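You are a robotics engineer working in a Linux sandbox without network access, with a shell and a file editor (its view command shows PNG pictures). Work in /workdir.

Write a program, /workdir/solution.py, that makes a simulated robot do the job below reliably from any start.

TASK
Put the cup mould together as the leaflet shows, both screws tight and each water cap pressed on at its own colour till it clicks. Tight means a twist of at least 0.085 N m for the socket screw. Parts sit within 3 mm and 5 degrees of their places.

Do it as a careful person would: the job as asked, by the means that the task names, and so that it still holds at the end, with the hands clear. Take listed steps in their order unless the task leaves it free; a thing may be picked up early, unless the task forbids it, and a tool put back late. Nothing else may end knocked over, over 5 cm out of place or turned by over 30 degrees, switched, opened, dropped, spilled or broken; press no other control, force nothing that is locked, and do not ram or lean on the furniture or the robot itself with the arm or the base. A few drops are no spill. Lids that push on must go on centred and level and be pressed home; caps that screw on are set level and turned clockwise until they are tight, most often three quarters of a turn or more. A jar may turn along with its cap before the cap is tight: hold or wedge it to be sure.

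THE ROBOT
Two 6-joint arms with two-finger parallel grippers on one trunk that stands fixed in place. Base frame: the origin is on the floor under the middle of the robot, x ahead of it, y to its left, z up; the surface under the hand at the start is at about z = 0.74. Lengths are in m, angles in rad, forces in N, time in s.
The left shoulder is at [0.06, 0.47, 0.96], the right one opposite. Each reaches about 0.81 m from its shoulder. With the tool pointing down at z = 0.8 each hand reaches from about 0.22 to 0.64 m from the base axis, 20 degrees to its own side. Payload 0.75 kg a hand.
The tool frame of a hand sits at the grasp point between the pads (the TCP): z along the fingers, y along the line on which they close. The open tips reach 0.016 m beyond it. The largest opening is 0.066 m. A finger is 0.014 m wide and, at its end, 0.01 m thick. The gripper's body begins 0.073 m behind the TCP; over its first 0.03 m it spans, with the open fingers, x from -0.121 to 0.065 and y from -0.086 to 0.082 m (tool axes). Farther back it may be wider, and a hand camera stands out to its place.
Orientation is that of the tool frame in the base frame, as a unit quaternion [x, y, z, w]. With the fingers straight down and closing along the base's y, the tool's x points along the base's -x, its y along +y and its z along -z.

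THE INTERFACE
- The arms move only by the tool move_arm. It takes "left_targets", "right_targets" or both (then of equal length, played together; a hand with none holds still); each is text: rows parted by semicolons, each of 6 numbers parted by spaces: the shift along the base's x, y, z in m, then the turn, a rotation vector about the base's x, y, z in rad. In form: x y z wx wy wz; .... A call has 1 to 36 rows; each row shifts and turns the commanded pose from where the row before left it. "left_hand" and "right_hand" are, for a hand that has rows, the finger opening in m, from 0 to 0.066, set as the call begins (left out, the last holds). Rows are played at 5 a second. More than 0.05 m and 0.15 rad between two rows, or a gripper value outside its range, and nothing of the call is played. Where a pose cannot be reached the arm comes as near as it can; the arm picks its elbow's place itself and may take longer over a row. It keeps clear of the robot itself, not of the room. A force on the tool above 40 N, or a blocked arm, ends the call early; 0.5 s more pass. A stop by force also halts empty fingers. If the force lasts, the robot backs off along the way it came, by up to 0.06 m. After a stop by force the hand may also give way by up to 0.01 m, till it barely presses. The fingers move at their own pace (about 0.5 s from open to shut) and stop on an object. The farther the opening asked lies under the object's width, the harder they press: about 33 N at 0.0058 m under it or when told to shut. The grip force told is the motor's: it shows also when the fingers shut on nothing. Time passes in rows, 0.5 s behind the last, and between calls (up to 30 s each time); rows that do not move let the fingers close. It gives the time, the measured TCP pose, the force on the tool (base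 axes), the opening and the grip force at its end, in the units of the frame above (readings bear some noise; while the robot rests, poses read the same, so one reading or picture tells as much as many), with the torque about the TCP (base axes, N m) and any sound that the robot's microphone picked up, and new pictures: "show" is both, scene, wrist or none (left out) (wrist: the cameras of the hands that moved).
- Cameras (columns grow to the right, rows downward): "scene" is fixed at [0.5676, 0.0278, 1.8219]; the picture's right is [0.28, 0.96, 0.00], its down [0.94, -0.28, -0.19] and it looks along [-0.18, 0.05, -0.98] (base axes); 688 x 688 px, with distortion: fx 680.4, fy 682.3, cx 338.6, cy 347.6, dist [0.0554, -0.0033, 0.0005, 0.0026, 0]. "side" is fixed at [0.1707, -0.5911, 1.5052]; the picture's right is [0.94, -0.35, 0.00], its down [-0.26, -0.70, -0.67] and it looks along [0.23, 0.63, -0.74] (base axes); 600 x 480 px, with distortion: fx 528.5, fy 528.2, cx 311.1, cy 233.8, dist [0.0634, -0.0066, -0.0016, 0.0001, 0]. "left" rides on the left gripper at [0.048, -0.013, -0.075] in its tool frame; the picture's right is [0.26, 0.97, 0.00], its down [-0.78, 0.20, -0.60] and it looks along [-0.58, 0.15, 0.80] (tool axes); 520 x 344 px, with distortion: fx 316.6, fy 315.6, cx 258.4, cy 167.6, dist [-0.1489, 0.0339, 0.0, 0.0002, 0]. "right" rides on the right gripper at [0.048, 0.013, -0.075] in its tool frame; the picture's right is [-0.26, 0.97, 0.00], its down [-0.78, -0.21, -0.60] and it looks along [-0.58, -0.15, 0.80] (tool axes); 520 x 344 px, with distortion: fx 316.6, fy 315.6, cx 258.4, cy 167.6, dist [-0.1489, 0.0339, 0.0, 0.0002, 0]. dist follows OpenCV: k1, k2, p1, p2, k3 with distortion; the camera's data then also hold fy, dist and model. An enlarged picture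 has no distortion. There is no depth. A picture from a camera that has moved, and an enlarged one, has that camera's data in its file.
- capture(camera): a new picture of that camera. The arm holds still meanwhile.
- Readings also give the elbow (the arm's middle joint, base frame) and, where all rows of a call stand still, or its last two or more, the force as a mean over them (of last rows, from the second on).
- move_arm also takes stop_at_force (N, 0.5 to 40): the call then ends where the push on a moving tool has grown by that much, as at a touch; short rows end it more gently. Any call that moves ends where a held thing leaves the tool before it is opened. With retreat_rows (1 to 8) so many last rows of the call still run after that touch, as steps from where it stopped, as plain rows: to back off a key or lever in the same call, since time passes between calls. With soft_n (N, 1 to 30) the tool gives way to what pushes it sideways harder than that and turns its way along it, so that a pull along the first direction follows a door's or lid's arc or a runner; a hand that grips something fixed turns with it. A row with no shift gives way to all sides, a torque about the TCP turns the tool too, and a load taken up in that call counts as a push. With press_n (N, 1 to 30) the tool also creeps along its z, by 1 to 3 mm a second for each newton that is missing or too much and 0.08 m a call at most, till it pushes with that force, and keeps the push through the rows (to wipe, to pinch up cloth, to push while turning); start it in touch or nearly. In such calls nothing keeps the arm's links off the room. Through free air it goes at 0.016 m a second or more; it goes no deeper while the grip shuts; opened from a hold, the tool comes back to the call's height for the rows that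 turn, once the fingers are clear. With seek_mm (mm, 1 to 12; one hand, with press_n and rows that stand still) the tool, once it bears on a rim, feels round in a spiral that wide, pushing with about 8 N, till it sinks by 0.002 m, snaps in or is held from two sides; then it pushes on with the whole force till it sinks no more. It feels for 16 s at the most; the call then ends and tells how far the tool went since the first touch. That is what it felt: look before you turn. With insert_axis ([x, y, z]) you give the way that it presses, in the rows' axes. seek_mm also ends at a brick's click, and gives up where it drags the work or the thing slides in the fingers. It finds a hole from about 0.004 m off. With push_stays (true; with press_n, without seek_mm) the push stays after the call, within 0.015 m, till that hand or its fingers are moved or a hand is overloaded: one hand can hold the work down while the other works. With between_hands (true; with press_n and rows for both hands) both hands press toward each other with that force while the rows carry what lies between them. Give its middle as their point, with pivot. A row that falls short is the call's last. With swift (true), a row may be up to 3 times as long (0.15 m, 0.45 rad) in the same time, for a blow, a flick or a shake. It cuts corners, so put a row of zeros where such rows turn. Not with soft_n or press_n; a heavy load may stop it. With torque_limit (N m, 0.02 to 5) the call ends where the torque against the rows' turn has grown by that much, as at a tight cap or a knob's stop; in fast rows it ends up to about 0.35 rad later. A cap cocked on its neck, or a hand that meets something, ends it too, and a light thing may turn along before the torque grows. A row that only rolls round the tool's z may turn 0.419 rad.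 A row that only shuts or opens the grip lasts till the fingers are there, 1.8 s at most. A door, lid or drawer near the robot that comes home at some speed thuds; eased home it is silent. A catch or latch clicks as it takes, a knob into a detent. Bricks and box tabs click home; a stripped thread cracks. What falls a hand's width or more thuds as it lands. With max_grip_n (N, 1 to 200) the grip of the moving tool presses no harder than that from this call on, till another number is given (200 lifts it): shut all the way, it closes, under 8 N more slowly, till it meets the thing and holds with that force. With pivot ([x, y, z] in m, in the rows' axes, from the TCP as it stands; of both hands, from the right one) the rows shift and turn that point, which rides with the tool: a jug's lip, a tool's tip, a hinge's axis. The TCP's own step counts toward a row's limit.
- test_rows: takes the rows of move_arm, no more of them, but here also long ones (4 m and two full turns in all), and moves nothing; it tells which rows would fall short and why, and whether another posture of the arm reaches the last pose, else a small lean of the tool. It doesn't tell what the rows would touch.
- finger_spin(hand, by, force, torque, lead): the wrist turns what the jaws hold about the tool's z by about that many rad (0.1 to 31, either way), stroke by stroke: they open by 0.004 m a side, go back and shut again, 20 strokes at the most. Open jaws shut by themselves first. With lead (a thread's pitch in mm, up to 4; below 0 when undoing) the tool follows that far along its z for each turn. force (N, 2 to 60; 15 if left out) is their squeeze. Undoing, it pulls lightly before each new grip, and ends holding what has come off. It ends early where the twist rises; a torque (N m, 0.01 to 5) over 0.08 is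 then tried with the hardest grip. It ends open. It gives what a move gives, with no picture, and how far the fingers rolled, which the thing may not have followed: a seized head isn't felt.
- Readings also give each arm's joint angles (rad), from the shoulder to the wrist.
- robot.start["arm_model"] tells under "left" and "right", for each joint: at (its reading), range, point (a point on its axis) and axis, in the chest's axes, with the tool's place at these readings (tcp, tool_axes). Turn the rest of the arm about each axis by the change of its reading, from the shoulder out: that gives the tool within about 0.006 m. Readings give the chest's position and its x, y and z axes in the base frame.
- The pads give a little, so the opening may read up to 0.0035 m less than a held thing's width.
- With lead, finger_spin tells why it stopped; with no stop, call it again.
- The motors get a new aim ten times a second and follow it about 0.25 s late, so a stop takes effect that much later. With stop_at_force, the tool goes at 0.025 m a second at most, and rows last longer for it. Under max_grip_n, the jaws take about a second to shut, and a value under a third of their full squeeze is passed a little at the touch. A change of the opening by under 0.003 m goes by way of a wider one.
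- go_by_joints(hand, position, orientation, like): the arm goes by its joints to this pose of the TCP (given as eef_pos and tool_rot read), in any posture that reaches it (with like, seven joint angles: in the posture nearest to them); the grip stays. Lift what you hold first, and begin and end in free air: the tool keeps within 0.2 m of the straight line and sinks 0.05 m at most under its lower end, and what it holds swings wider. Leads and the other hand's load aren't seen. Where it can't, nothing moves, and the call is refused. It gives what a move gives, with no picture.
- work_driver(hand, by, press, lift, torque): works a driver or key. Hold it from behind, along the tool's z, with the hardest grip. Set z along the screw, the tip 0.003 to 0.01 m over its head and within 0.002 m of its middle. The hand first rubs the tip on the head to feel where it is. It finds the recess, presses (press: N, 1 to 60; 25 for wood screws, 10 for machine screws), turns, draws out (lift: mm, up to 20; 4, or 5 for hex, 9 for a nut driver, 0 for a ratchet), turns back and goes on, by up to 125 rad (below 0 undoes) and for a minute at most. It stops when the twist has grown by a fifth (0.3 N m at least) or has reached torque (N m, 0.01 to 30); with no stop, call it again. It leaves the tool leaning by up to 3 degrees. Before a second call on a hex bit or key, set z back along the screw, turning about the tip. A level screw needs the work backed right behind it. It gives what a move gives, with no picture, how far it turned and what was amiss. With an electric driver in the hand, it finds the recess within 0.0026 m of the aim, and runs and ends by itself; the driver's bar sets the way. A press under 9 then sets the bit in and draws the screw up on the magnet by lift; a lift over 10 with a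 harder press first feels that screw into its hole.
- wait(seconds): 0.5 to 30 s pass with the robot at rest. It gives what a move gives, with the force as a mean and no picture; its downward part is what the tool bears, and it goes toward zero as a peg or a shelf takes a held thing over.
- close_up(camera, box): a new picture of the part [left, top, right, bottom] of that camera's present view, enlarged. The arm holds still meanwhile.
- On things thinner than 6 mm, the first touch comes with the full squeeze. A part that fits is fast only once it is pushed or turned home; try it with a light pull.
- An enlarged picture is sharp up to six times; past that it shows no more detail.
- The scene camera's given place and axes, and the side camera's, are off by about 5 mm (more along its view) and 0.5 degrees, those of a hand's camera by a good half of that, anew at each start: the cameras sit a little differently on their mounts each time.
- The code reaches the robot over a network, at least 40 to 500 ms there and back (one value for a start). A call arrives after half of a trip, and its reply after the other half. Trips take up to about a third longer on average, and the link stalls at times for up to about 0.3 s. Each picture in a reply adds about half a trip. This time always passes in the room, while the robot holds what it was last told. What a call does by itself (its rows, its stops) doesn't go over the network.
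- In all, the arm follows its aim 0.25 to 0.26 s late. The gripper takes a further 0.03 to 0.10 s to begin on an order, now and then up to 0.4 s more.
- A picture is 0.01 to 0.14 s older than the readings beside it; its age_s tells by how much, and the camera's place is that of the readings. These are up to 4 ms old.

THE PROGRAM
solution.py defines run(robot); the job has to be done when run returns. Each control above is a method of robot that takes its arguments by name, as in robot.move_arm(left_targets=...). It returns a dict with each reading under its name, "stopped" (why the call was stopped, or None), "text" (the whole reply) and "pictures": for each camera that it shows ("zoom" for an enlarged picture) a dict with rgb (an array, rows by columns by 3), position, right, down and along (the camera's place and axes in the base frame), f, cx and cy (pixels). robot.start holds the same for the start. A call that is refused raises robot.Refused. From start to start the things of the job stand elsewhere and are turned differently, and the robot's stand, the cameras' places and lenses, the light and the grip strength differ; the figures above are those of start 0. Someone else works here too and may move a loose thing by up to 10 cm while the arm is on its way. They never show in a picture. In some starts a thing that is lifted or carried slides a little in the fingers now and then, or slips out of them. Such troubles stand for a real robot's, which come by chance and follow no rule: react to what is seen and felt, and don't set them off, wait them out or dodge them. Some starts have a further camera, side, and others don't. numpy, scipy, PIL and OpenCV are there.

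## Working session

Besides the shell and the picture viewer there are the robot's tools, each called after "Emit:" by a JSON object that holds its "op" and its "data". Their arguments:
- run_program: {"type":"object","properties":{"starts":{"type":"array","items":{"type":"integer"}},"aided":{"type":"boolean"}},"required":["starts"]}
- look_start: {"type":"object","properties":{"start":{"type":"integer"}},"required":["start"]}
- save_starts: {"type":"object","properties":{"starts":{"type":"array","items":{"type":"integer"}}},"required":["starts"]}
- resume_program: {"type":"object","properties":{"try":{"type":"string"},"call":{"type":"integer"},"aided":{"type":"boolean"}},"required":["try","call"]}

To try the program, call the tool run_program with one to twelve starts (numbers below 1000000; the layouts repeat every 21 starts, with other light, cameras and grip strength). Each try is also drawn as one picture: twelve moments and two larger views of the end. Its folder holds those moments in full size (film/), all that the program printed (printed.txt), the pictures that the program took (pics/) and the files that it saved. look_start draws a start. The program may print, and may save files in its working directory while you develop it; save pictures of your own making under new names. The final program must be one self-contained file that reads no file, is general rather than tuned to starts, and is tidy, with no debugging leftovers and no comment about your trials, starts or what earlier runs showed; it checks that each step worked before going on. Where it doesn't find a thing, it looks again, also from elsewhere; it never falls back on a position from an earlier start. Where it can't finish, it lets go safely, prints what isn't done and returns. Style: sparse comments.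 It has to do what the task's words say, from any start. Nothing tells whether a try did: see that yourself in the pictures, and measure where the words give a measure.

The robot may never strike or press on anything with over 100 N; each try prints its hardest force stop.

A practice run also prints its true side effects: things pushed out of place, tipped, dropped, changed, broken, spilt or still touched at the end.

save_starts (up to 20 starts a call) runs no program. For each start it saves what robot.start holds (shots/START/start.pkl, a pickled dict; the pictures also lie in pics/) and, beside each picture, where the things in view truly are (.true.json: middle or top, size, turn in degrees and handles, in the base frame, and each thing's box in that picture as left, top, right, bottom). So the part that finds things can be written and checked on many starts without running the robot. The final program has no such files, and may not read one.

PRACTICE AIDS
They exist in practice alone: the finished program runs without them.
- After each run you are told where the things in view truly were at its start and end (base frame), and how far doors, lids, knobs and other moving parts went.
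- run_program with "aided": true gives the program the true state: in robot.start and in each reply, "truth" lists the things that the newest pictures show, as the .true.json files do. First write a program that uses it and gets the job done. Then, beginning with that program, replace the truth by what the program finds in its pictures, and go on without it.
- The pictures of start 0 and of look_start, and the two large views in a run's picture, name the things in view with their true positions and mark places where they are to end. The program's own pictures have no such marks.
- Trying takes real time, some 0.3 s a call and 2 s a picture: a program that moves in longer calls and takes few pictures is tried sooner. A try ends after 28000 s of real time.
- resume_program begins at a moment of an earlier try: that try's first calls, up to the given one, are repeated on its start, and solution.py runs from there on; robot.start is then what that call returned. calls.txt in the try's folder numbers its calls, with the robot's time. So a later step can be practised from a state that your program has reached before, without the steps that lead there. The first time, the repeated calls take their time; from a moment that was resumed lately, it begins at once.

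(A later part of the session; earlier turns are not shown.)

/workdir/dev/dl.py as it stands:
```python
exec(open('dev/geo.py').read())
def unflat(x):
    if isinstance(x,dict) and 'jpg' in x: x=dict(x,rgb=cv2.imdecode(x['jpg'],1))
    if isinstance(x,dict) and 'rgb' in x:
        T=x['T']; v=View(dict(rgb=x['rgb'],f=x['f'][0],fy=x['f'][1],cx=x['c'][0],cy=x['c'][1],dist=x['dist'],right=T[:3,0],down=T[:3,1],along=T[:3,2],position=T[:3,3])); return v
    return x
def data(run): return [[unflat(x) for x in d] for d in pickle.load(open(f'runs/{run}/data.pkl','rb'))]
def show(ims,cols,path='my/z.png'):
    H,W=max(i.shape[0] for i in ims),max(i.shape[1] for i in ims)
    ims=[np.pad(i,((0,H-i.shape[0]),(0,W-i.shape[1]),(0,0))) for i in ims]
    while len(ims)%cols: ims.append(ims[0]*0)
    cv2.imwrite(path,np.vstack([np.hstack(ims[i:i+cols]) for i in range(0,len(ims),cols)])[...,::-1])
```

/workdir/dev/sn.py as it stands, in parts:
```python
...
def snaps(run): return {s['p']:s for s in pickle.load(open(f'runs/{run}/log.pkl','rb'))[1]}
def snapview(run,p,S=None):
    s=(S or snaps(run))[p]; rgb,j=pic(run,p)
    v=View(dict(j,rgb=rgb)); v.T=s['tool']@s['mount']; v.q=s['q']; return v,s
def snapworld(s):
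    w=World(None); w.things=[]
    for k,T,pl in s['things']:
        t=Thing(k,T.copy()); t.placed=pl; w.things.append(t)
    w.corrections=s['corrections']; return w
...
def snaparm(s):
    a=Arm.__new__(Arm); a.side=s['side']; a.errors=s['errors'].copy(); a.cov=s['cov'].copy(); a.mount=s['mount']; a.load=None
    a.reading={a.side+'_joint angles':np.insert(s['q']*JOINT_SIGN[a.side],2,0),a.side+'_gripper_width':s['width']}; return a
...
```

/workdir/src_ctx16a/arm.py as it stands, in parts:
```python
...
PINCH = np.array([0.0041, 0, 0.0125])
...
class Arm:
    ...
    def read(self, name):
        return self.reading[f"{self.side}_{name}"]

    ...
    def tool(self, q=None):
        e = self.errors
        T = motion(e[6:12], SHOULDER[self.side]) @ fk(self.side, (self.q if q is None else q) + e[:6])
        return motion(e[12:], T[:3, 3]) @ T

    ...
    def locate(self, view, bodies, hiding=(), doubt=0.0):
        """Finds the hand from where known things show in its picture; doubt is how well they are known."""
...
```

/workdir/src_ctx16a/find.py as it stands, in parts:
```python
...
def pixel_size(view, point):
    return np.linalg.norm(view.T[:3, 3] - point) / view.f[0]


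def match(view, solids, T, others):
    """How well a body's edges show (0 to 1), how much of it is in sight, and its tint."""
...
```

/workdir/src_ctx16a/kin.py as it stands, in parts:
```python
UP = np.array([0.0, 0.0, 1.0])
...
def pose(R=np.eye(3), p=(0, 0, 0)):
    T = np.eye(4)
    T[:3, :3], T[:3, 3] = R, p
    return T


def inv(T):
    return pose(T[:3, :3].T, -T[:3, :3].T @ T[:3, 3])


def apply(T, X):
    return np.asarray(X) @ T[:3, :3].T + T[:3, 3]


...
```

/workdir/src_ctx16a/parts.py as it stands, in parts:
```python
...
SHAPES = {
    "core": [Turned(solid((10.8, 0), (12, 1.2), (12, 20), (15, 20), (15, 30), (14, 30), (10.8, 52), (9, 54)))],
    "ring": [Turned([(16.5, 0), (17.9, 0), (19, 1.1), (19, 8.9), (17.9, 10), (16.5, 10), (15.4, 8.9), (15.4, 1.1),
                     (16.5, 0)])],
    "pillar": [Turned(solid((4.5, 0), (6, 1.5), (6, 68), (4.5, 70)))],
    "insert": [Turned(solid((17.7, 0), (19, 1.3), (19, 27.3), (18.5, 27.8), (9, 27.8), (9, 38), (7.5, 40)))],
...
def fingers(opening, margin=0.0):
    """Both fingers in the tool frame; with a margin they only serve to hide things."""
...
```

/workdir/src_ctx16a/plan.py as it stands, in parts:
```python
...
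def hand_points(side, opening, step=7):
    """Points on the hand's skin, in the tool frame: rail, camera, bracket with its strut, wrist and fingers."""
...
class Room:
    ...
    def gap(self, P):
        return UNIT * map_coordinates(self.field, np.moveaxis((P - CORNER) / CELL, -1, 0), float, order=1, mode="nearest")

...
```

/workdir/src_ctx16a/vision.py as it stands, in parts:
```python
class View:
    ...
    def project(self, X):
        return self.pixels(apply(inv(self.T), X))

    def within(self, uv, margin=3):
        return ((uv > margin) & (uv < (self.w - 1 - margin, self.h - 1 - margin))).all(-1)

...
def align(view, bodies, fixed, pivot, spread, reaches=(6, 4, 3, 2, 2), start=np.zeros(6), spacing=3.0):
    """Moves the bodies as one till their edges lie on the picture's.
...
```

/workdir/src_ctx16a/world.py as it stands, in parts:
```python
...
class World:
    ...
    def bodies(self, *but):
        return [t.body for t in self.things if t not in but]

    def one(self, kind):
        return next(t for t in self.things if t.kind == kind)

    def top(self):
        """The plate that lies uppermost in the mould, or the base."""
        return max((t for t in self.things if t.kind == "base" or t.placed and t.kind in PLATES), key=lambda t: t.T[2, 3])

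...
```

```bash
cd /workdir; for s in 84 163 102 91 97 99 89 85 86 93 104; do echo -n "$s: "; grep -E "idle|turned -?0\.[0-9]* \[|NOTE twist|turned back" runs/033_start$s/log.txt | sed 's/^\[[^]]*\] *//' | awk '{ if ($1=="idle") printf("\n    idle %s:", $2); else if ($2=="back") printf(" back %s", $(NF-1)); else if ($1=="turned") printf(" %s", $2); }'; echo; done; grep -n -B12 -A12 "NOTE not settled" runs/033_start97/log.txt | cut -c1-220 | head -70
```

```text
84: 
    idle 0.148: 0.013 0.167 0.11 0.138 0.143 0.169 0.199 0.206 0.238 0.399 back 0.0]
    idle 0.111: -0.112 0.006 0.04 0.231 0.347 back 0.02]
163: 
    idle 0.01: 0.033 0.217 0.275 back -0.01]
    idle -0.0: 0.003 0.15 0.25 0.289 back -0.01]
102: 
    idle 0.007: 0.057 0.293 back 0.01]
    idle 0.092: -0.036 0.046 0.114 -0.022 0.209 0.196 0.292 back 0.01]
91: 
    idle 0.029: 0.006 0.063 0.14 0.136 0.099 0.169 0.211 0.292 back -0.01]
    idle 0.064: -0.032 0.008 0.152 0.174 0.198 0.239 0.256 0.326 back -0.02]
97: 
    idle 0.085: 0.027 0.204 0.18 0.289 back -0.04]
    idle 0.033: -0.019 0.107 0.292 back 0.02]
99: 
    idle 0.011: -0.046 0.134 0.241 0.307 back 0.04]
    idle -0.056: 0.082 0.136 0.313 back -0.02]
89: 
    idle 0.124: -0.079 -0.133 -0.172 -0.144 -0.148 -0.086 -0.026 0.001 -0.029 -0.077 -0.02 -0.048 -0.053 -0.034 0.096 0.107 0.149 0.208 back -0.12]
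    idle 0.06: 0.103 0.246 0.315 back -0.12]
85: 
    idle 0.049: -0.001 0.085 0.033 0.129 0.135 0.191 0.264 0.236 0.387 back -0.01]
    idle 0.043: -0.003 0.076 0.211 0.262 0.226 0.317 back -0.08]
86: 
    idle -0.019: 0.036 0.078 0.207 0.27 0.246 0.286 back 0.04]
    idle 0.023: -0.02 0.081 0.189 0.298 back -0.02]
93: 
    idle 0.006: 0.005 0.313 back -0.02]
    idle 0.075: -0.074 0.082 0.189 0.276 back 0.01]
104: 
    idle 0.031: -0.001 0.049 0.236 0.227 0.263 0.316 back 0.05]
    idle -0.014: 0.057 0.159 0.21 0.205 0.266 0.346 back 0.03]
743-[823 p186 1861s 2479r 180c]    top 0.96 [-0.25 -0.13]
744-[824 p187 1861s 2480r 180c]    heading 19.1 0.66
745-[824 p187 1861s 2480r 180c] NOTE seated 1498.0
746-[825 p187 1866s 2483r 181c] key right 59.99999999999999 Stance(cost=np.float64(2.258012648224714), turn=array([[-0.9703, -0.2419,  0.    ,  0.    ],
747-       [ 0.2419, -0.9703,  0.    ,  0.    ],
748-       [ 0.    ,  0.    ,  1.    ,  0.    ],
749-       [ 0.    ,  0.    ,  0.    ,  1.    ]]), opening=0.03, back=0.055, way=(np.float64(0.050999999737606716), 0.0)) 42.0
750-[829 p188 1884s 2494r 182c]    locate 515 0.88 [ 0.7  1.9  0.   1.5  0.4 -0.8] 3.8
751-[829 p188 1884s 2495r 182c]    seen key 0.75 0.67 [-0.5 -1.3 -0. ]
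752-[831 p189 1888s 2499r 182c]    locate 546 0.86 [ 0.4  0.8  0.4  1.  -1.3 -3.5] 3.7
753-[831 p189 1888s 2500r 182c]    seen key 0.74 0.68 [-0.5 -0.9 -0. ]
754-[831 p189 1888s 2501r 183c]    room 4.0 4.0 [0. 0. 0.]
755:[844 p189 1908s 2511r 183c] NOTE not settled [  4.5  -8.   -0.1 -10.1   2.4 -22.2]
756:[863 p189 1939s 2525r 183c] NOTE not settled [  4.6  -6.9   1.    8.1  -2.4 -16.2]
757:[882 p189 1971s 2541r 183c] NOTE not settled [  4.4  -7.4  -0.4   7.6   0.6 -13.8]
758-[882 p189 1971s 2541r 183c] TROUBLE the fingers do not get round the part
759-[892 p196 1984s 2558r 185c] key 0.58 [235.9 132.2] -87.0
760-[892 p196 1984s 2559r 185c] holder 0.68 [239.9 135. ] -90.0
761-[892 p196 1984s 2562r 186c] key right 59.99999999999999 Stance(cost=np.float64(2.3083699181166195), turn=array([[-0.9703, -0.2419,  0.    ,  0.    ],
762-       [ 0.2419, -0.9703,  0.    ,  0.    ],
763-       [ 0.    ,  0.    ,  1.    ,  0.    ],
764-       [ 0.    ,  0.    ,  0.    ,  1.    ]]), opening=0.03, back=0.055, way=(np.float64(0.05099999999891858), 0.0)) 42.0
765-[894 p197 1997s 2566r 186c]    locate 566 0.8 [ 0.1  3.8 -0.2  2.6  0.2 -2.1] 3.8
766-[894 p197 1997s 2567r 186c]    seen key 0.61 0.68 [-0.2 -3.7 -0. ]
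767-[896 p198 2000s 2569r 187c]    locate 575 0.78 [ 0.7  1.9  0.7 -0.2 -0.3 -1.6] 3.7
768-[896 p198 2000s 2569r 187c]    seen key 0.54 0.64 [-1.  -3.6 -0. ]
769-[896 p198 2000s 2569r 187c]    room 4.0 4.0 [0. 0. 0.]
```

```bash
cd /workdir; export OMP_NUM_THREADS=1 OPENBLAS_NUM_THREADS=1; cat > dev/t10.py <<'E'
exec(open('dev/sn.py').read())
def log(*a): pass
run,p,n=sys.argv[1],int(sys.argv[2]),int(sys.argv[3])
S=snaps(run); L=pickle.load(open(f'runs/{run}/log.pkl','rb'))[0]
s=S[p]; a=snaparm(s); w=snapworld(s); v,_=snapview(run,p,S); a.locate(v,w.bodies(w.one('leaflet')),doubt=0.001); R=w.one('key').T
i=[k for k,l in enumerate(L) if l[0]==s['side'] and np.allclose(l[2],s['q'],atol=1e-9)][0]
for l in L[i:i+n]:
    T=a.tool(l[6]); G=a.tool(l[3]); P=apply(T,hand_points(a.side,s['width'],3)); g=gap(P,w.bodies(),0.02); k=g.argmin()
    print(int(l[1]),(apply(inv(R)@T,PINCH)*1e3).round(1),'goal',(apply(inv(R)@G,PINCH)*1e3).round(1),'gap',round(g[k]*1e3,1),(apply(inv(T),P[k])*1e3).round(),'q',l[6].round(2),'cmd-q',((l[5]-l[6])*1e3).round())
print((inv(R)@T).round(2)); print(T.round(3))
E
python3 dev/t10.py 033_start97 189 14; sed -n 769,790p runs/033_start97/log.txt | cut -c1-200; ls runs/033_start97/pics | sed -n 192,194p
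```

```text
1 [ 36.4  -4.  102.4] goal [29.6 -7.9 99.5] gap 3.4 [  3. -15.  15.] q [ 0.28  1.02  0.93  1.13  0.99 -1.72] cmd-q [13. 18. -5. -0. -3. -1.]
1 [36.9 -1.9 97.2] goal [26.9 -7.7 98.3] gap 5.6 [ -2. -15.  13.] q [ 0.29  1.02  0.93  1.11  0.97 -1.7 ] cmd-q [19. 13. -3. -4. -3.  3.]
1 [36.7 -2.1 97.1] goal [26.9 -7.7 98.4] gap 5.3 [ -2. -15.  13.] q [ 0.29  1.02  0.93  1.11  0.97 -1.7 ] cmd-q [17. 13. -5.  6.  9. -3.]
1 [36.1 -2.5 96.8] goal [26.9 -7.7 98.4] gap 4.7 [  3. -15.  15.] q [ 0.29  1.02  0.93  1.12  0.97 -1.71] cmd-q [16. 11. -5.  4.  6. -4.]
1 [35.1 -2.5 98.2] goal [26.9 -7.6 98.3] gap 4.5 [  3. -15.  14.] q [ 0.29  1.02  0.93  1.13  0.97 -1.72] cmd-q [15. 11. -5.  3.  7. -1.]
0 [34.8 -2.9 98.5] goal [26.8 -7.6 98.3] gap 4.1 [  3. -15.  14.] q [ 0.29  1.02  0.93  1.13  0.98 -1.71] cmd-q [15. 11. -5.  1.  4.  0.]
0 [35.  -3.  97.4] goal [26.8 -7.5 98.2] gap 4.0 [  3. -15.  14.] q [ 0.29  1.02  0.93  1.13  0.98 -1.71] cmd-q [16.  9. -3. -1.  3. -4.]
0 [34.7 -2.4 99.3] goal [26.9 -7.6 98.2] gap 4.5 [  3. -15.  13.] q [ 0.29  1.02  0.93  1.13  0.98 -1.71] cmd-q [14. 12. -3.  4.  7. -5.]
0 [34.9 -3.  98.6] goal [26.7 -7.5 98.2] gap 4.0 [  3. -15.  14.] q [ 0.29  1.02  0.92  1.12  0.98 -1.7 ] cmd-q [16. 10.  2. -2.  2. -4.]
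0 [34.9 -3.1 97.9] goal [26.9 -7.6 98.2] gap 3.9 [  3. -15.  14.] q [ 0.29  1.03  0.92  1.12  0.98 -1.7 ] cmd-q [16.  9.  2. -5.  2. -6.]
0 [34.9 -3.1 97.9] goal [26.8 -7.4 98.2] gap 3.9 [  3. -15.  14.] q [ 0.29  1.03  0.92  1.12  0.98 -1.7 ] cmd-q [15.  9.  2.  4.  2. -9.]
0 [34.9 -3.1 97.9] goal [26.8 -7.4 98.2] gap 3.9 [  3. -15.  14.] q [ 0.29  1.03  0.92  1.12  0.98 -1.7 ] cmd-q [15.  9.  2.  4.  2. -9.]
0 [35.  -2.7 97.9] goal [26.8 -7.4 98.2] gap 4.3 [  3. -15.  14.] q [ 0.29  1.03  0.92  1.12  0.98 -1.7 ] cmd-q [15.  9.  2.  4.  4. -9.]
0 [ 37.5 -12.2  98.3] goal [ 38.7 -10.2 105. ] gap -3.9 [ -2. -15.  15.] q [ 0.28  1.    0.98  1.14  1.   -1.74] cmd-q [ -5. -20.  -3.  -1.   9.   1.]
[[ 0.49 -0.25 -0.84  0.05]
 [-0.13 -0.97  0.21 -0.01]
 [-0.86  0.01 -0.5   0.11]
 [ 0.    0.    0.    1.  ]]
[[-0.128 -0.97   0.205  0.624]
 [-0.488  0.242  0.839 -0.162]
 [-0.864  0.007 -0.504  0.852]
 [ 0.     0.     0.     1.   ]]
[896 p198 2000s 2569r 187c]    room 4.0 4.0 [0. 0. 0.]
[899 p198 2007s 2572r 187c]    at grasp [ 0.2 -0.2  0.3 -5.9 -1.3 -8.2]
[900 p198 2008s 2572r 187c]    gripped 0.0152 29.8 [  0.4  -0.5   0.5  -7.5 -10.4  -7. ]
[901 p198 2012s 2574r 187c]    lifted 0.0151 [5.3, 1.4, -3.8]
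[902 p199 2012s 2575r 187c]    wide 0.59 0.77 [  0.3   0.5   1.5 -71.9   4.   -3.1]
[902 p199 2012s 2575r 187c]    in hand 0.77 [-6.68 -0.49 -0.29] [-0.09  4.13 -0.2 ]
[904 p200 2016s 2578r 187c]    in hand 0.86 [-5.12 -0.64 -0.41] [-0.13  3.91 -0.29]
[906 p201 2024s 2583r 187c]    locate 95 0.82 [ 0.  -4.1 -1.  -0.9 -4.3  5.8] 3.6
[906 p201 2024s 2583r 188c]    seen key 0.71 0.54 [-0.8  4.3  1.4]
[908 p202 2027s 2586r 188c]    locate 119 0.76 [ 1.2 -0.1 -1.1 -5.1 -5.4  0.4] 3.6
[908 p202 2027s 2586r 188c]    seen key 0.69 0.6 [-1.  -0.8  2.5]
[908 p202 2027s 2586r 188c]    room 4.0 4.0 [0. 0. 0.]
[915 p202 2041s 2592r 188c]    at grasp [-0.6  0.5 -0.8  6.4 -2.1  6.3]
[916 p202 2042s 2593r 188c]    gripped 0.0151 29.7 [ 0.3  1.  -0.5  8.6 -2.3 11.7]
[921 p202 2051s 2598r 188c]    lifted 0.0151 [5.0, -5.4, -0.5]
[922 p203 2051s 2600r 188c]    wide 0.04 0.9 [-0.5  2.4  4.4 35.8 10.7 -4.5]
[922 p203 2051s 2600r 188c]    in hand 0.9 [-6.11  0.14  4.44] [-0.01  2.14 -0.25]
[922 p203 2051s 2600r 188c] stroke [ 28.   2. -82.]
[925 p203 2068s 2609r 189c]    idle 0.085 [0.14, 0.03, 0.07]
[926 p204 2068s 2610r 189c]    in hand 0.9 [-6.26  0.19  4.22] [ 0.02  2.18 -0.3 ]
[926 p204 2068s 2610r 189c]    top 0.0 [-0.25 -0.13]
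[927 p204 2071s 2615r 190c]    posts 43 [array([-0.34, -0.05,  0.1 ]), array([-0.03, -0.22,  0.1 ])]
1225_left.png
1227_left.json
1227_left.png
```

```bash
cd /workdir; grep -H "placed screw" runs/0{24,29,33}_*/log.txt | sed 's/runs.//; s/.log.txt//' | awk '{print $1,$2,$9,$10,$11,$12}' | sort -k3 -n | head -14; grep -h "placed screw" runs/0{24,29,33}_*/log.txt | wc -l;  grep -H "placed runner" runs/033_*/log.txt | cut -c1-150; cat src/vision.py
```

```text
033_start97:[576 p156 0.47 [ 0. -0.1
033_start102:[572 p160 0.52 [ 0. -0.2
033_start102:[529 p147 0.54 [ 0.1 -0.6
024_start38:[581 p155 0.55 [ 0. -0.2
024_start27:[441 p127 0.56 [ 0.1 -0.
029_start60:[523 p143 0.58 [ 0.2 0.3
024_start39:[672 p189 0.59 [ 0. -0.1
033_start163:[608 p164 0.59 [-0.1 -0.2 0.
033_start89:[516 p139 0.59 [-0. -0.4 -1.2
024_start54:[609 p164 0.61 [ 0.1 0.1
033_start99:[803 p213 0.61 [ 1. -0.6
029_start57:[682 p162 0.62 [ 0.2 -0.
033_start104:[613 p171 0.62 [ 0.3 -0.1
033_start84:[511 p136 0.62 [ 0.2 -0.2
51
runs/033_start102/log.txt:[472 p130 1034s 1577r 147c]    placed runner True 0.95 [-0.5  0.6  0.4 -0.6  0.9 -3.9]
runs/033_start104/log.txt:[463 p129 1007s 1573r 145c]    placed runner True 0.96 [-0.4 -0.3  0.5  0.3  4.4  0.2]
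runs/033_start163/log.txt:[503 p135 1049s 1744r 156c]    placed runner True 0.96 [ 0.3  0.8 -0.1  0.4  1.2 -1.8]
runs/033_start84/log.txt:[451 p119 1067s 1620r 134c]    placed runner True 0.61 [ 0.   2.   2.  18.3  3.1 -8.3]
runs/033_start85/log.txt:[516 p139 1137s 1819r 135c]    placed runner True 0.98 [-1.   1.1  0.2 -0.4 -3.5 -5.2]
runs/033_start86/log.txt:[408 p111 976s 1499r 122c]    placed runner True 0.85 [ 1.4  1.7  1.5 11.8 -2.  -1.9]
runs/033_start89/log.txt:[450 p126 1071s 1750r 135c]    placed runner True 0.89 [ 0.   0.6 -0.1 -5.4  1.9  4. ]
runs/033_start91/log.txt:[468 p133 1120s 1841r 184c]    placed runner True 0.44 [  0.3   1.6   1.8  22.9   7.4 -13.1]
runs/033_start93/log.txt:[443 p121 988s 1505r 128c]    placed runner True 0.97 [-0.9 -0.6  0.2 -0.3  2.3 -2.2]
runs/033_start96/log.txt:[463 p137 994s 1709r 179c]    placed runner True 0.98 [ 0.2 -0.1  0.5 -0.1  3.7  2.5]
runs/033_start97/log.txt:[471 p126 1042s 1732r 133c]    placed runner True 0.95 [ 0.4 -0.  -0.  -2.7  2.7  2. ]
runs/033_start99/log.txt:[497 p131 1015s 1708r 141c]    placed runner True 0.93 [ 0.3 -0.8  0.3  1.3  2.9  0.9]
class View:
    """A picture with its lens; T is the camera's pose in the base frame."""

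    def __init__(self, picture):
        self.rgb = picture["rgb"]
        self.h, self.w = self.rgb.shape[:2]
        self.light = cv2.GaussianBlur(self.rgb.astype(np.float32) ** 2 / 256, (0, 0), 0.6)
        self.f = np.array([picture["f"], picture.get("fy", picture["f"])])
        self.c = np.array([picture["cx"], picture["cy"]])
        self.dist = picture.get("dist", np.zeros(5))
        axes = np.c_[picture["right"], picture["down"], picture["along"]]
        self.T = pose(Rotation.from_matrix(axes).as_matrix(), picture["position"])
        self.cache = {}
        self.white = np.ones(3)

    @property
    def img(self):
        return np.sqrt(np.sqrt(self.light) + 0.5) * 64

    def columns_and_rows(self, x, y, z):
        """Where points given in the camera's own frame show."""
        z = np.maximum(z, 1e-4)
        x, y = x / z, y / z
        k1, k2, p1, p2, fx, fy, cx, cy = map(float, (*self.dist[:4], *self.f, *self.c))
        if k1:
            r2 = np.minimum(x * x + y * y, 2.0)
            scale = 1 + r2 * (k1 + k2 * r2) + 2 * p1 * y + 2 * p2 * x
            x, y = x * scale + p2 * r2, y * scale + p1 * r2
        return x * fx + cx, y * fy + cy

    def pixels(self, X):
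        return np.stack(self.columns_and_rows(X[..., 0], X[..., 1], X[..., 2]), -1)

    def project(self, X):
        return self.pixels(apply(inv(self.T), X))

    def within(self, uv, margin=3):
        return ((uv > margin) & (uv < (self.w - 1 - margin, self.h - 1 - margin))).all(-1)

    def sample(self, uv, img=None):
        uv = uv.astype(np.float32)
        return cv2.remap(self.img if img is None else img, uv[..., 0], uv[..., 1], cv2.INTER_LINEAR,
                         borderMode=cv2.BORDER_REPLICATE)

    def ridges(self, slack):
        """Per edge direction, how clear an edge lies within about slack pixels, from 0 to 255."""
        if slack not in self.cache:
            self.cache[slack] = (255 * ridge_maps(self.img, slack) + 0.5).astype(np.uint8)
        return self.cache[slack]

    def edges(self):
        return self.ridges(2).max(0) / np.float32(255)

    def discount(self, uv, slack):
        """Takes the edges at these pixels, which belong to other things, as saying nothing."""
        known = np.zeros((self.h, self.w), np.uint8)
        known[tuple(uv.round().astype(int).T[::-1])] = 1
        self.cache[slack] = np.minimum(self.ridges(slack), 255 - 178 * cv2.dilate(known, np.ones((2 * slack + 1,) * 2)))


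def ridge_maps(img, slack):
    gx, gy = cv2.Sobel(img, -1, 1, 0) / 8, cv2.Sobel(img, -1, 0, 1) / 8
    xx, xy, yy = (gx * gx).sum(2), (gx * gy).sum(2), (gy * gy).sum(2)
    disc = cv2.getStructuringElement(cv2.MORPH_ELLIPSE, (2 * (slack // 2) + 1,) * 2)
    maps = []
    for a in np.arange(8) * np.pi / 8:
        c, s = np.float32(np.cos(a)), np.float32(np.sin(a))
        across = np.maximum(xx * c * c + 2 * xy * c * s + yy * s * s, 0)
        g = np.maximum(np.sqrt(across) - 2 * np.sqrt(np.maximum(xx + yy - across, 0)) - 0.7, 0)
        maps.append(cv2.GaussianBlur(cv2.dilate(g / (g + 4), disc), (0, 0), 0.3 + 0.4 * slack))
    return np.array(maps)


def direction_bins(n):
    return np.round(np.arctan2(n[..., 1], n[..., 0]) * 8 / np.pi).astype(int) % 8


def hidden(X, eye, bodies):
    """Which of the points X the bodies, (solids, pose) pairs, hide from the eye."""
    out = np.zeros(len(X), bool)
    D = eye - X
    for solids, T in bodies:
        back = inv(T)
        for s in solids:
            C = apply(T, (s.lo + s.hi) / 2) - X
            t = np.clip((C * D).sum(1) / (D * D).sum(1), 0, 1)
            near = ~out & (((C - t[:, None] * D) ** 2).sum(1) < ((s.hi - s.lo) ** 2).sum() / 4)
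            if near.any():
                out[near] = s.hides(apply(back, X[near]), apply(back, eye))
    return out


def outline(view, solids, T, others=(), spacing=4.0, margin=3):
    """Points and directions, in the body's own frame, of the edges that the camera sees."""
    eye = view.T[:3, 3]
    own = apply(inv(T), eye)
    E = np.vstack([c for s in solids
                   for c in s.curves(own, spacing * np.linalg.norm(own - (s.lo + s.hi) / 2) / view.f[0])])
    X = apply(T, E[:, :3])
    seen = view.within(view.project(X), margin) & (apply(inv(view.T), X)[:, 2] > 0.01)
    seen[seen] = ~hidden(X[seen], eye, [(solids, T), *others])
    return E[seen]


def pixels_and_normals(view, E, T):
    C = inv(view.T) @ T
    uv = view.pixels(apply(C, E[:, :3]))
    d = view.pixels(apply(C, E[:, :3] + 1e-4 * E[:, 3:])) - uv
    d /= np.linalg.norm(d, axis=1)[:, None] + 1e-12
    return uv, np.c_[-d[:, 1], d[:, 0]]


def nearest_edges(view, uv, n, reach):
    """Signed distance to the likeliest edge from each point, and how clear that edge is (0 to 1)."""
    s = np.arange(-2 * reach - 2, 2 * reach + 3) / 2
    line = uv[:, None] + s[None, :, None] * n[:, None]
    t = 1.5 * np.c_[n[:, 1], -n[:, 0]][:, None]
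    left, middle, right = (view.sample(line + k * t, view.light) for k in (-1, 0, 1))
    mean = (left + middle + right) / 3
    across = np.linalg.norm(mean[:, 2:] - mean[:, :-2], axis=2)
    g = np.maximum(across - np.linalg.norm(right - left, axis=2)[:, 1:-1] / 3, 0)
    s, peak = s[2:-2], g[:, 1:-1]
    contrast = peak * 16 / (mean[:, 2:-2].mean(2) + 1) ** 0.75
    clear = contrast / (contrast + 8)
    merit = np.where((peak >= g[:, :-2]) & (peak > g[:, 2:]) & (contrast > 2), clear, 0)
    merit = merit * np.exp(-(s / (0.8 * reach)) ** 2)
    i, k = np.arange(len(uv)), merit.argmax(1)
    a, b, c = g[i, k], g[i, k + 1], g[i, k + 2]
    fine = np.clip(0.5 * (a - c) / np.minimum(a - 2 * b + c, -1e-6), -0.5, 0.5)
    return s[k] + fine / 2, np.where(merit[i, k] > 0, clear[i, k], 0)


def shift_scores(view, E, T, shifts, slack):
    """How well the outline lies on edges for each of the shifts (base axes)."""
    if not len(E):
        return np.zeros(len(shifts))
    bins = direction_bins(pixels_and_normals(view, E, T)[1])
    X, maps, scores = apply(inv(view.T) @ T, E[:, :3]).T.astype(np.float32), view.ridges(slack), []
    for part in np.array_split((shifts @ view.T[:3, :3]).astype(np.float32), 1 + len(shifts) * len(E) // 30000):
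        u, v = view.columns_and_rows(*(X[k] + part[:, k, None] for k in range(3)))
        inside = (u > 0) & (u < view.w - 1) & (v > 0) & (v < view.h - 1)
        index = (bins * view.h + (v + 0.5).astype(np.int32)) * view.w + (u + 0.5).astype(np.int32)
        scores.append((maps.take(index, mode="clip") * inside).sum(1))
    return np.concatenate(scores) / (255 * len(E))


def grid(*axes):
    """All combinations of offsets; each axis is (direction, half range, step)."""
    values = [np.arange(-int(half / step), int(half / step) + 1) * step for _, half, step in axes]
    return np.stack(np.meshgrid(*values), -1).reshape(-1, len(axes)) @ np.array([a[0] for a in axes])


def motion(x, pivot):
    R = rot(x[3:])
    return pose(R, pivot + x[:3] - R @ pivot)


def small_motion(D, point):
    return np.r_[apply(D, point) - point, rotvec(D[:3, :3])]


def scene_outline(view, bodies, fixed, spacing):
    """The seen edges of all bodies, in the base frame."""
    out = [np.zeros((0, 6))]
    for i, (solids, T) in enumerate(bodies):
        E = outline(view, solids, T, [*bodies[:i], *bodies[i + 1:], *fixed], spacing)
        out.append(np.c_[apply(T, E[:, :3]), E[:, 3:] @ T[:3, :3].T])
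    return np.vstack(out)


def align(view, bodies, fixed, pivot, spread, reaches=(6, 4, 3, 2, 2), start=np.zeros(6), spacing=3.0):
    """Moves the bodies as one till their edges lie on the picture's.

    spread is the prior: six deviations (shift, turn about the pivot), or a matrix whose columns are
    the likely errors. Gives the motion, the share of edges found, and the motion's covariance."""
    B = np.diag(spread) if np.ndim(spread) == 1 else spread
    u = np.linalg.lstsq(B, start, rcond=None)[0]
    share, H, E = 0.0, np.eye(B.shape[1]), None
    for k, reach in enumerate(reaches):
        D = motion(B @ u, pivot)
        if E is None or k == len(reaches) - 2:
            E = scene_outline(view, [(s, D @ T) for s, T in bodies], fixed, spacing)
            E = np.c_[apply(inv(D), E[:, :3]), E[:, 3:] @ D[:3, :3]]
        if len(E) < 8:
            break
        uv, n = pixels_and_normals(view, E, D)
        d, w = nearest_edges(view, uv, n, reach)
        X, eps = apply(D, E[:, :3]), 1e-5
        slope = np.stack([((view.project(X + e * eps) - uv) * n).sum(1) / eps for e in np.eye(3)], 1)
        J = np.c_[slope, np.cross(X - apply(D, pivot), slope)] @ B
        step = np.zeros_like(u)
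        for _ in range(5):
            weight = w / (1 + ((d - J @ step) / (0.1 + reach / 4)) ** 2)
            H = (J.T * weight) @ J + np.eye(len(u))
            step = np.linalg.solve(H, J.T @ (weight * d) - u)
        u = u + step
        share = np.mean((w > 0.25) & (np.abs(d - J @ step) < 0.9))
    return motion(B @ u, pivot), share, B @ np.linalg.inv(H) @ B.T
```

```bash
cd /workdir; export OMP_NUM_THREADS=1 OPENBLAS_NUM_THREADS=1; cat dev/dl.py | head -30; grep -n "def match" -A28 src/find.py; grep -n "def slide" -A16 src/find.py; grep -n "def pinpoint" -A22 src/find.py
```

```text
exec(open('dev/geo.py').read())
def unflat(x):
    if isinstance(x,dict) and 'jpg' in x: x=dict(x,rgb=cv2.imdecode(x['jpg'],1))
    if isinstance(x,dict) and 'rgb' in x:
        T=x['T']; v=View(dict(rgb=x['rgb'],f=x['f'][0],fy=x['f'][1],cx=x['c'][0],cy=x['c'][1],dist=x['dist'],right=T[:3,0],down=T[:3,1],along=T[:3,2],position=T[:3,3])); return v
    return x
def data(run): return [[unflat(x) for x in d] for d in pickle.load(open(f'runs/{run}/data.pkl','rb'))]
def show(ims,cols,path='my/z.png'):
    H,W=max(i.shape[0] for i in ims),max(i.shape[1] for i in ims)
    ims=[np.pad(i,((0,H-i.shape[0]),(0,W-i.shape[1]),(0,0))) for i in ims]
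    while len(ims)%cols: ims.append(ims[0]*0)
    cv2.imwrite(path,np.vstack([np.hstack(ims[i:i+cols]) for i in range(0,len(ims),cols)])[...,::-1])
96:def match(view, solids, T, others):
97-    """How well a body's edges show (0 to 1), how much of it is in sight, and its tint."""
98-    spacing = min(4.0, 0.003 / pixel_size(view, T[:3, 3]))
99-    E = outline(view, solids, T, others, spacing)
100-    if len(E) < 8:
101-        return 0.0, 0.0, (0.0, 0.0)
102-    sight = len(E) / len(outline(view, solids, T, (), spacing, -1e4))
103-    colour = [float(c.mean()) for c in tint(view, pixels_and_normals(view, E, T)[0][None])]
104-    return float(shift_scores(view, E, T, np.zeros((1, 3)), 2)[0]), sight, colour
105-
106-
107-def cell_search(view, solids, T, half):
108-    """The best place for the body within half of T on its plane, and its score."""
109-    size = pixel_size(view, T[:3, 3])
110-    E = outline(view, solids, T, (), max(4.0, np.linalg.norm(solids[0].hi - solids[0].lo) / size / 12), -1e4)
111-    shifts = grid((X, half + size, 3 * size), (Y, half + size, 3 * size))
112-    scores = shift_scores(view, E, T, shifts, 4)
113-    return scores.max(), pose(p=shifts[scores.argmax()]) @ T
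114-
115-
116-def slide(view, solids, T, others, reach=5, rise=1e-6):
117-    """The pose on its plane, give or take rise, in which the body fits the picture best."""
118-    turn = 1e-6 if isinstance(solids[0], Turned) and abs(T[2, 2]) > 0.9 else 0.06
119-    spread, middle = [0.004, 0.004, rise, 1e-6, 1e-6, turn], apply(T, (solids[0].lo + solids[0].hi) / 2)
120-    return align(view, [(solids, T)], others, middle, spread, (reach, 4, 3, 2, 2))[0] @ T
121-
122-
123-def pinpoint(view, bodies, others, pivot, doubt):
124-    """Like align, for a covariance as the prior. It searches first, and takes no depth from how large things show."""
116:def slide(view, solids, T, others, reach=5, rise=1e-6):
117-    """The pose on its plane, give or take rise, in which the body fits the picture best."""
118-    turn = 1e-6 if isinstance(solids[0], Turned) and abs(T[2, 2]) > 0.9 else 0.06
119-    spread, middle = [0.004, 0.004, rise, 1e-6, 1e-6, turn], apply(T, (solids[0].lo + solids[0].hi) / 2)
120-    return align(view, [(solids, T)], others, middle, spread, (reach, 4, 3, 2, 2))[0] @ T
121-
122-
123-def pinpoint(view, bodies, others, pivot, doubt):
124-    """Like align, for a covariance as the prior. It searches first, and takes no depth from how large things show."""
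125-    size, E = pixel_size(view, pivot), scene_outline(view, bodies, others, 5)
126-    if len(E) < 8:
127-        return np.eye(4), 0.0, doubt
128-    H = null_space([np.r_[pivot - view.T[:3, 3], 0, 0, 0]]).T
129-    prior = H @ doubt @ H.T + 1e-12 * np.eye(5)
130-    shifts = grid(*[(a, 2.5 * np.sqrt(a @ doubt[:3, :3] @ a), 2 * size) for a in view.T[:3, :2].T])
131-    costs = (shifts @ np.linalg.inv(doubt[:3, :3] + np.eye(3) * (2 * size) ** 2) * shifts).sum(1)
132-    start = np.r_[shifts[(shift_scores(view, E, np.eye(4), shifts, 4) - 0.004 * costs).argmax()], 0, 0, 0]
123:def pinpoint(view, bodies, others, pivot, doubt):
124-    """Like align, for a covariance as the prior. It searches first, and takes no depth from how large things show."""
125-    size, E = pixel_size(view, pivot), scene_outline(view, bodies, others, 5)
126-    if len(E) < 8:
127-        return np.eye(4), 0.0, doubt
128-    H = null_space([np.r_[pivot - view.T[:3, 3], 0, 0, 0]]).T
129-    prior = H @ doubt @ H.T + 1e-12 * np.eye(5)
130-    shifts = grid(*[(a, 2.5 * np.sqrt(a @ doubt[:3, :3] @ a), 2 * size) for a in view.T[:3, :2].T])
131-    costs = (shifts @ np.linalg.inv(doubt[:3, :3] + np.eye(3) * (2 * size) ** 2) * shifts).sum(1)
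132-    start = np.r_[shifts[(shift_scores(view, E, np.eye(4), shifts, 4) - 0.004 * costs).argmax()], 0, 0, 0]
133-    D, share, C = align(view, bodies, others, pivot, H.T @ np.linalg.cholesky(prior), (6, 4, 3, 2, 2), start)
134-    gain = doubt @ H.T @ np.linalg.inv(prior)
135-    left = doubt - gain @ (prior - H @ C @ H.T) @ gain.T + np.diag([size] * 3 + [10 * size] * 3) ** 2
136-    return motion(gain @ H @ small_motion(D, pivot), pivot), share, left
137-
138-
139-def bearings(view, solids, T, others, P):
140-    """For each of the shifts P, how well a thin thing shows at best, and at which turn about the line of sight."""
141-    foot, tilts, step = T[:3, 3], np.linspace(-0.18, 0.18, 13), 0.0003
142-    ray = (foot - view.T[:3, 3]) / np.linalg.norm(foot - view.T[:3, 3])
143-    axes = null_space([ray])
144-    cells, index = np.unique((P @ axes / step).round() @ (1, 1j), return_inverse=True)
145-    E, shifts = scene_outline(view, [(solids, T)], others, 6), step * np.c_[cells.real, cells.imag] @ axes.T
```

```bash
cd /workdir; export OMP_NUM_THREADS=1 OPENBLAS_NUM_THREADS=1; cat > dev/t11.py <<'E'
exec(open('dev/sn.py').read())
def log(*a): pass
def test(view,w,seat,extra):
    others=[*w.bodies(*[t for t in w.things if t.kind=='screw' and (not t.placed or np.linalg.norm((t.T-seat)[:2,3])<.01)]),*extra]
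    D,share,_=align(view,[(SHAPES['screw'],seat)],others,seat[:3,3],[0.0005,0.0005,0.004,0.01,0.01,0.005],(12,8,6,4,3,2,2))
    return round(share,2),round(match(view,SHAPES['screw'],D@seat,others)[0],2),((D@seat-seat)[:3,3]*1e3).round(1)
def seats(w):
    return [w.top().T@pose(p=(s*.057,s*.017,0)) for s in(1,-1)]
run='033_start96'; S=snaps(run)
for d in data(run):
    if d[0]=='examine' and d[2]=='screw':
        near=d[-1]; w=snapworld(S[d[1]-1])
        for seat in seats(w):
            if near.within(near.project(apply(seat,.02*UP)),30): print('pos',d[1],test(near,w,seat,[(fingers(d[5],1.0),d[4])]),'  neg',test(near,w,seat@pose(p=(0,-.034*np.sign((inv(w.top().T)@seat)[1,3]),0)),[(fingers(d[5],1.0),d[4])])[:2], round(pixel_size(near,seat[:3,3])*1e3,2))
for st in (84,163,102,91,97,99,89,85):
    run=f'033_start{st}'; S=snaps(run); n=0
    for d in data(run):
        if d[0]=='watch' and d[4]=='screw':
            w=snapworld(S[d[1]-1]); n+=1
            if n>2: break
            far=max(seats(w),key=lambda T:np.linalg.norm((T-d[5])[:3,3]))
            if d[-2].within(d[-2].project(far[:3,3]),10): print('empty raw',st,test(d[-2],w,far,[]))
E
timeout 300 python3 dev/t11.py
```

```text
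pos 177 (np.float64(0.76), 0.71, array([ 0.7,  2.1, -0.6]))   neg (np.float64(0.12), 0.13) 0.35
pos 179 (np.float64(0.7), 0.77, array([1.7, 0.5, 0.8]))   neg (np.float64(0.0), 0.0) 0.32
pos 181 (np.float64(0.72), 0.78, array([ 2. ,  0.9, -0.4]))   neg (np.float64(0.04), 0.03) 0.34
pos 185 (np.float64(0.88), 0.79, array([ 1.2, -0.2, -1.4]))   neg (np.float64(0.0), 0.02) 0.34
pos 187 (np.float64(0.79), 0.75, array([ 0.3, -0.1, -0.3]))   neg (np.float64(0.17), 0.16) 0.34
pos 189 (np.float64(0.74), 0.74, array([ 0.4, -0.2, -0.4]))   neg (np.float64(0.15), 0.15) 0.34
pos 200 (np.float64(0.75), 0.6, array([ 0.4,  0.7, -2.5]))   neg (np.float64(0.08), 0.07) 0.36
pos 202 (np.float64(0.78), 0.58, array([ 0.5,  0.9, -1.3]))   neg (np.float64(0.24), 0.34) 0.36
pos 204 (np.float64(0.78), 0.79, array([-0.6,  0.3, -0.3]))   neg (np.float64(0.0), 0.0) 0.38
pos 206 (np.float64(0.78), 0.71, array([ 0.6,  2.3, -0.1]))   neg (np.float64(0.16), 0.12) 0.36
pos 208 (np.float64(0.76), 0.7, array([ 0.3,  1.8, -0.4]))   neg (np.float64(0.23), 0.19) 0.34
pos 210 (np.float64(0.66), 0.75, array([1.9, 0.3, 0.5]))   neg (np.float64(0.11), 0.12) 0.36
pos 213 (np.float64(0.84), 0.61, array([ 0.4,  0.7, -2.8]))   neg (np.float64(0.1), 0.07) 0.34
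pos 215 (np.float64(0.75), 0.8, array([-0.9,  0.4,  0.6]))   neg (np.float64(0.0), 0.0) 0.36
pos 217 (np.float64(0.72), 0.75, array([-1. ,  0.2, -0.6]))   neg (np.float64(0.06), 0.03) 0.37
pos 217 (np.float64(0.92), 0.61, array([ 0.6,  0. , -0.1]))   neg (np.float64(0.17), 0.14) 0.51
pos 226 (np.float64(0.92), 0.76, array([ 1.4, -0.6, -1. ]))   neg (np.float64(0.0), 0.01) 0.34
pos 228 (np.float64(0.89), 0.78, array([ 1.1, -0.2, -1. ]))   neg (np.float64(0.0), 0.0) 0.35
pos 230 (np.float64(0.8), 0.72, array([0.1, 0.5, 0.2]))   neg (np.float64(0.19), 0.14) 0.33
pos 241 (np.float64(0.86), 0.76, array([ 0.9, -0.4, -0.4]))   neg (np.float64(0.0), 0.0) 0.36
pos 243 (np.float64(0.9), 0.78, array([ 1.1,  0.1, -0.8]))   neg (np.float64(0.11), 0.07) 0.37
pos 245 (np.float64(0.78), 0.72, array([ 0.2,  0.1, -0.5]))   neg (np.float64(0.25), 0.2) 0.34
pos 247 (np.float64(0.81), 0.61, array([-0.5,  0. , -0.8]))   neg (np.float64(0.21), 0.22) 0.48
pos 247 (np.float64(0.82), 0.7, array([ 0.9, -0.3, -1.6]))   neg (np.float64(0.12), 0.06) 0.35
pos 249 (np.float64(0.92), 0.78, array([ 1. ,  0.1, -1.1]))   neg (np.float64(0.11), 0.06) 0.36
pos 251 (np.float64(0.83), 0.73, array([ 0.2,  0.3, -0.2]))   neg (np.float64(0.11), 0.11) 0.36
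pos 269 (np.float64(0.93), 0.76, array([ 0.8, -0.4, -0.6]))   neg (np.float64(0.0), 0.0) 0.34
pos 271 (np.float64(0.87), 0.78, array([ 1.2, -0.3, -0.7]))   neg (np.float64(0.0), 0.0) 0.35
pos 273 (np.float64(0.77), 0.73, array([ 0.2,  0.4, -0.5]))   neg (np.float64(0.2), 0.16) 0.34
pos 284 (np.float64(0.77), 0.7, array([0.6, 2.1, 0.2]))   neg (np.float64(0.16), 0.12) 0.35
pos 286 (np.float64(0.75), 0.7, array([-0.1,  0.4, -0.1]))   neg (np.float64(0.11), 0.08) 0.35
pos 288 (np.float64(0.77), 0.78, array([ 1.6,  0.8, -0.8]))   neg (np.float64(0.05), 0.03) 0.36
pos 290 (np.float64(0.76), 0.71, array([0.5, 1.7, 0.5]))   neg (np.float64(0.08), 0.1) 0.36
pos 292 (np.float64(0.76), 0.8, array([ 1. , -0.2,  0.5]))   neg (np.float64(0.09), 0.08) 0.36
pos 294 (np.float64(0.73), 0.72, array([ 1.7,  0.8, -0.3]))   neg (np.float64(0.07), 0.05) 0.34
pos 304 (np.float64(0.88), 0.77, array([ 1.3, -0.6, -0.7]))   neg (np.float64(0.0), 0.0) 0.34
pos 306 (np.float64(0.86), 0.78, array([ 1.4, -0.2, -1.3]))   neg (np.float64(0.0), 0.01) 0.35
pos 308 (np.float64(0.82), 0.73, array([ 0.3,  0. , -0.2]))   neg (np.float64(0.17), 0.16) 0.34
pos 314 (np.float64(0.69), 0.76, array([ 1. , -0.4,  0.2]))   neg (np.float64(0.0), 0.0) 0.25
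pos 326 (np.float64(0.84), 0.69, array([ 0.7,  1. , -0.5]))   neg (np.float64(0.13), 0.18) 0.25
pos 340 (np.float64(0.76), 0.71, array([ 0.4,  0.9, -3.1]))   neg (np.float64(0.0), 0.0) 0.24
pos 346 (np.float64(0.72), 0.69, array([0.6, 1.9, 1.4]))   neg (np.float64(0.17), 0.12) 0.36
pos 348 (np.float64(0.78), 0.78, array([0.4, 0.2, 1.4]))   neg (np.float64(0.09), 0.08) 0.36
pos 350 (np.float64(0.67), 0.72, array([ 1.6,  0.8, -1.2]))   neg (np.float64(0.2), 0.15) 0.34
pos 354 (np.float64(0.71), 0.67, array([0.6, 2. , 0.4]))   neg (np.float64(0.12), 0.15) 0.33
pos 356 (np.float64(0.76), 0.69, array([0.1, 1.7, 0.2]))   neg (np.float64(0.15), 0.14) 0.33
pos 358 (np.float64(0.37), 0.44, array([ 0.5,  0.1, -0.2]))   neg (np.float64(0.0), 0.0) 0.31
pos 364 (np.float64(0.77), 0.69, array([-0. , -0. , -0.7]))   neg (np.float64(0.2), 0.14) 0.34
pos 366 (np.float64(0.86), 0.72, array([-0.2, -0.3, -1.2]))   neg (np.float64(0.09), 0.05) 0.38
pos 368 (np.float64(0.6), 0.57, array([ 0. , -0.2, -1.4]))   neg (np.float64(0.06), 0.08) 0.38
pos 382 (np.float64(0.76), 0.72, array([ 0.5,  1.6, -0.3]))   neg (np.float64(0.13), 0.12) 0.35
pos 384 (np.float64(0.75), 0.8, array([1.6, 0.4, 0.4]))   neg (np.float64(0.13), 0.11) 0.35
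pos 386 (np.float64(0.75), 0.74, array([ 1.8,  0.9, -0.1]))   neg (np.float64(0.08), 0.04) 0.35
pos 393 (np.float64(0.75), 0.72, array([0.4, 0.2, 0.1]))   neg (np.float64(0.16), 0.14) 0.22
pos 401 (np.float64(0.84), 0.72, array([ 0.2,  0. , -0.4]))   neg (np.float64(0.11), 0.15) 0.26
pos 403 (np.float64(0.64), 0.71, array([ 0.5, -0.2,  0.2]))   neg (np.float64(0.06), 0.07) 0.23
pos 420 (np.float64(0.73), 0.7, array([0.4, 0.4, 0.6]))   neg (np.float64(0.16), 0.12) 0.23
pos 422 (np.float64(0.87), 0.78, array([ 1.4, -0.4, -1.8]))   neg (np.float64(0.0), 0.0) 0.35
pos 424 (np.float64(0.67), 0.64, array([-0.5, -0.4, -0.2]))   neg (np.float64(0.19), 0.16) 0.5
pos 424 (np.float64(0.87), 0.76, array([0.9, 0.7, 0.2]))   neg (np.float64(0.22), 0.15) 0.36
pos 426 (np.float64(0.73), 0.72, array([ 0.4, -0.1,  0.9]))   neg (np.float64(0.22), 0.18) 0.35
pos 438 (np.float64(0.9), 0.77, array([ 1. , -0.5, -0.7]))   neg (np.float64(0.0), 0.01) 0.34
pos 440 (np.float64(0.88), 0.77, array([ 0.9, -0.2, -1.6]))   neg (np.float64(0.0), 0.0) 0.35
pos 442 (np.float64(0.76), 0.73, array([0.1, 0.5, 0. ]))   neg (np.float64(0.09), 0.1) 0.34
pos 456 (np.float64(0.8), 0.69, array([ 0.3, -0.1,  0.7]))   neg (np.float64(0.1), 0.13) 0.24
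pos 468 (np.float64(0.72), 0.58, array([ 0.4,  0.8, -2.4]))   neg (np.float64(0.1), 0.06) 0.36
pos 470 (np.float64(0.85), 0.63, array([-0. ,  1.3, -1.3]))   neg (np.float64(0.0), 0.0) 0.38
pos 472 (np.float64(0.71), 0.75, array([-0.1,  0.1, -0.1]))   neg (np.float64(0.08), 0.05) 0.37
pos 474 (np.float64(0.74), 0.7, array([0.6, 2. , 1. ]))   neg (np.float64(0.07), 0.08) 0.36
pos 476 (np.float64(0.78), 0.78, array([0.3, 0.2, 0.9]))   neg (np.float64(0.07), 0.08) 0.36
pos 478 (np.float64(0.66), 0.72, array([ 1.6,  0.8, -0.6]))   neg (np.float64(0.21), 0.15) 0.34
pos 492 (np.float64(0.7), 0.75, array([ 0.8, -0.3, -0.9]))   neg (np.float64(0.03), 0.03) 0.25
empty raw 84 (np.float64(0.48), 0.34, array([-0. , -0. ,  1.5]))
empty raw 163 (np.float64(0.4), 0.52, array([-0. , -0.1, -2.5]))
empty raw 102 (np.float64(0.51), 0.44, array([-0. ,  0.1, -4.6]))
empty raw 91 (np.float64(0.53), 0.34, array([-0.1,  0.1, -0.5]))
empty raw 97 (np.float64(0.48), 0.39, array([ 0. , -0.1,  3.4]))
empty raw 99 (np.float64(0.41), 0.37, array([-0. ,  0. , -1.3]))
empty raw 89 (np.float64(0.37), 0.31, array([-0. , -0. , -6.6]))
empty raw 85 (np.float64(0.45), 0.36, array([-0.1,  0.1, -0.9]))
```

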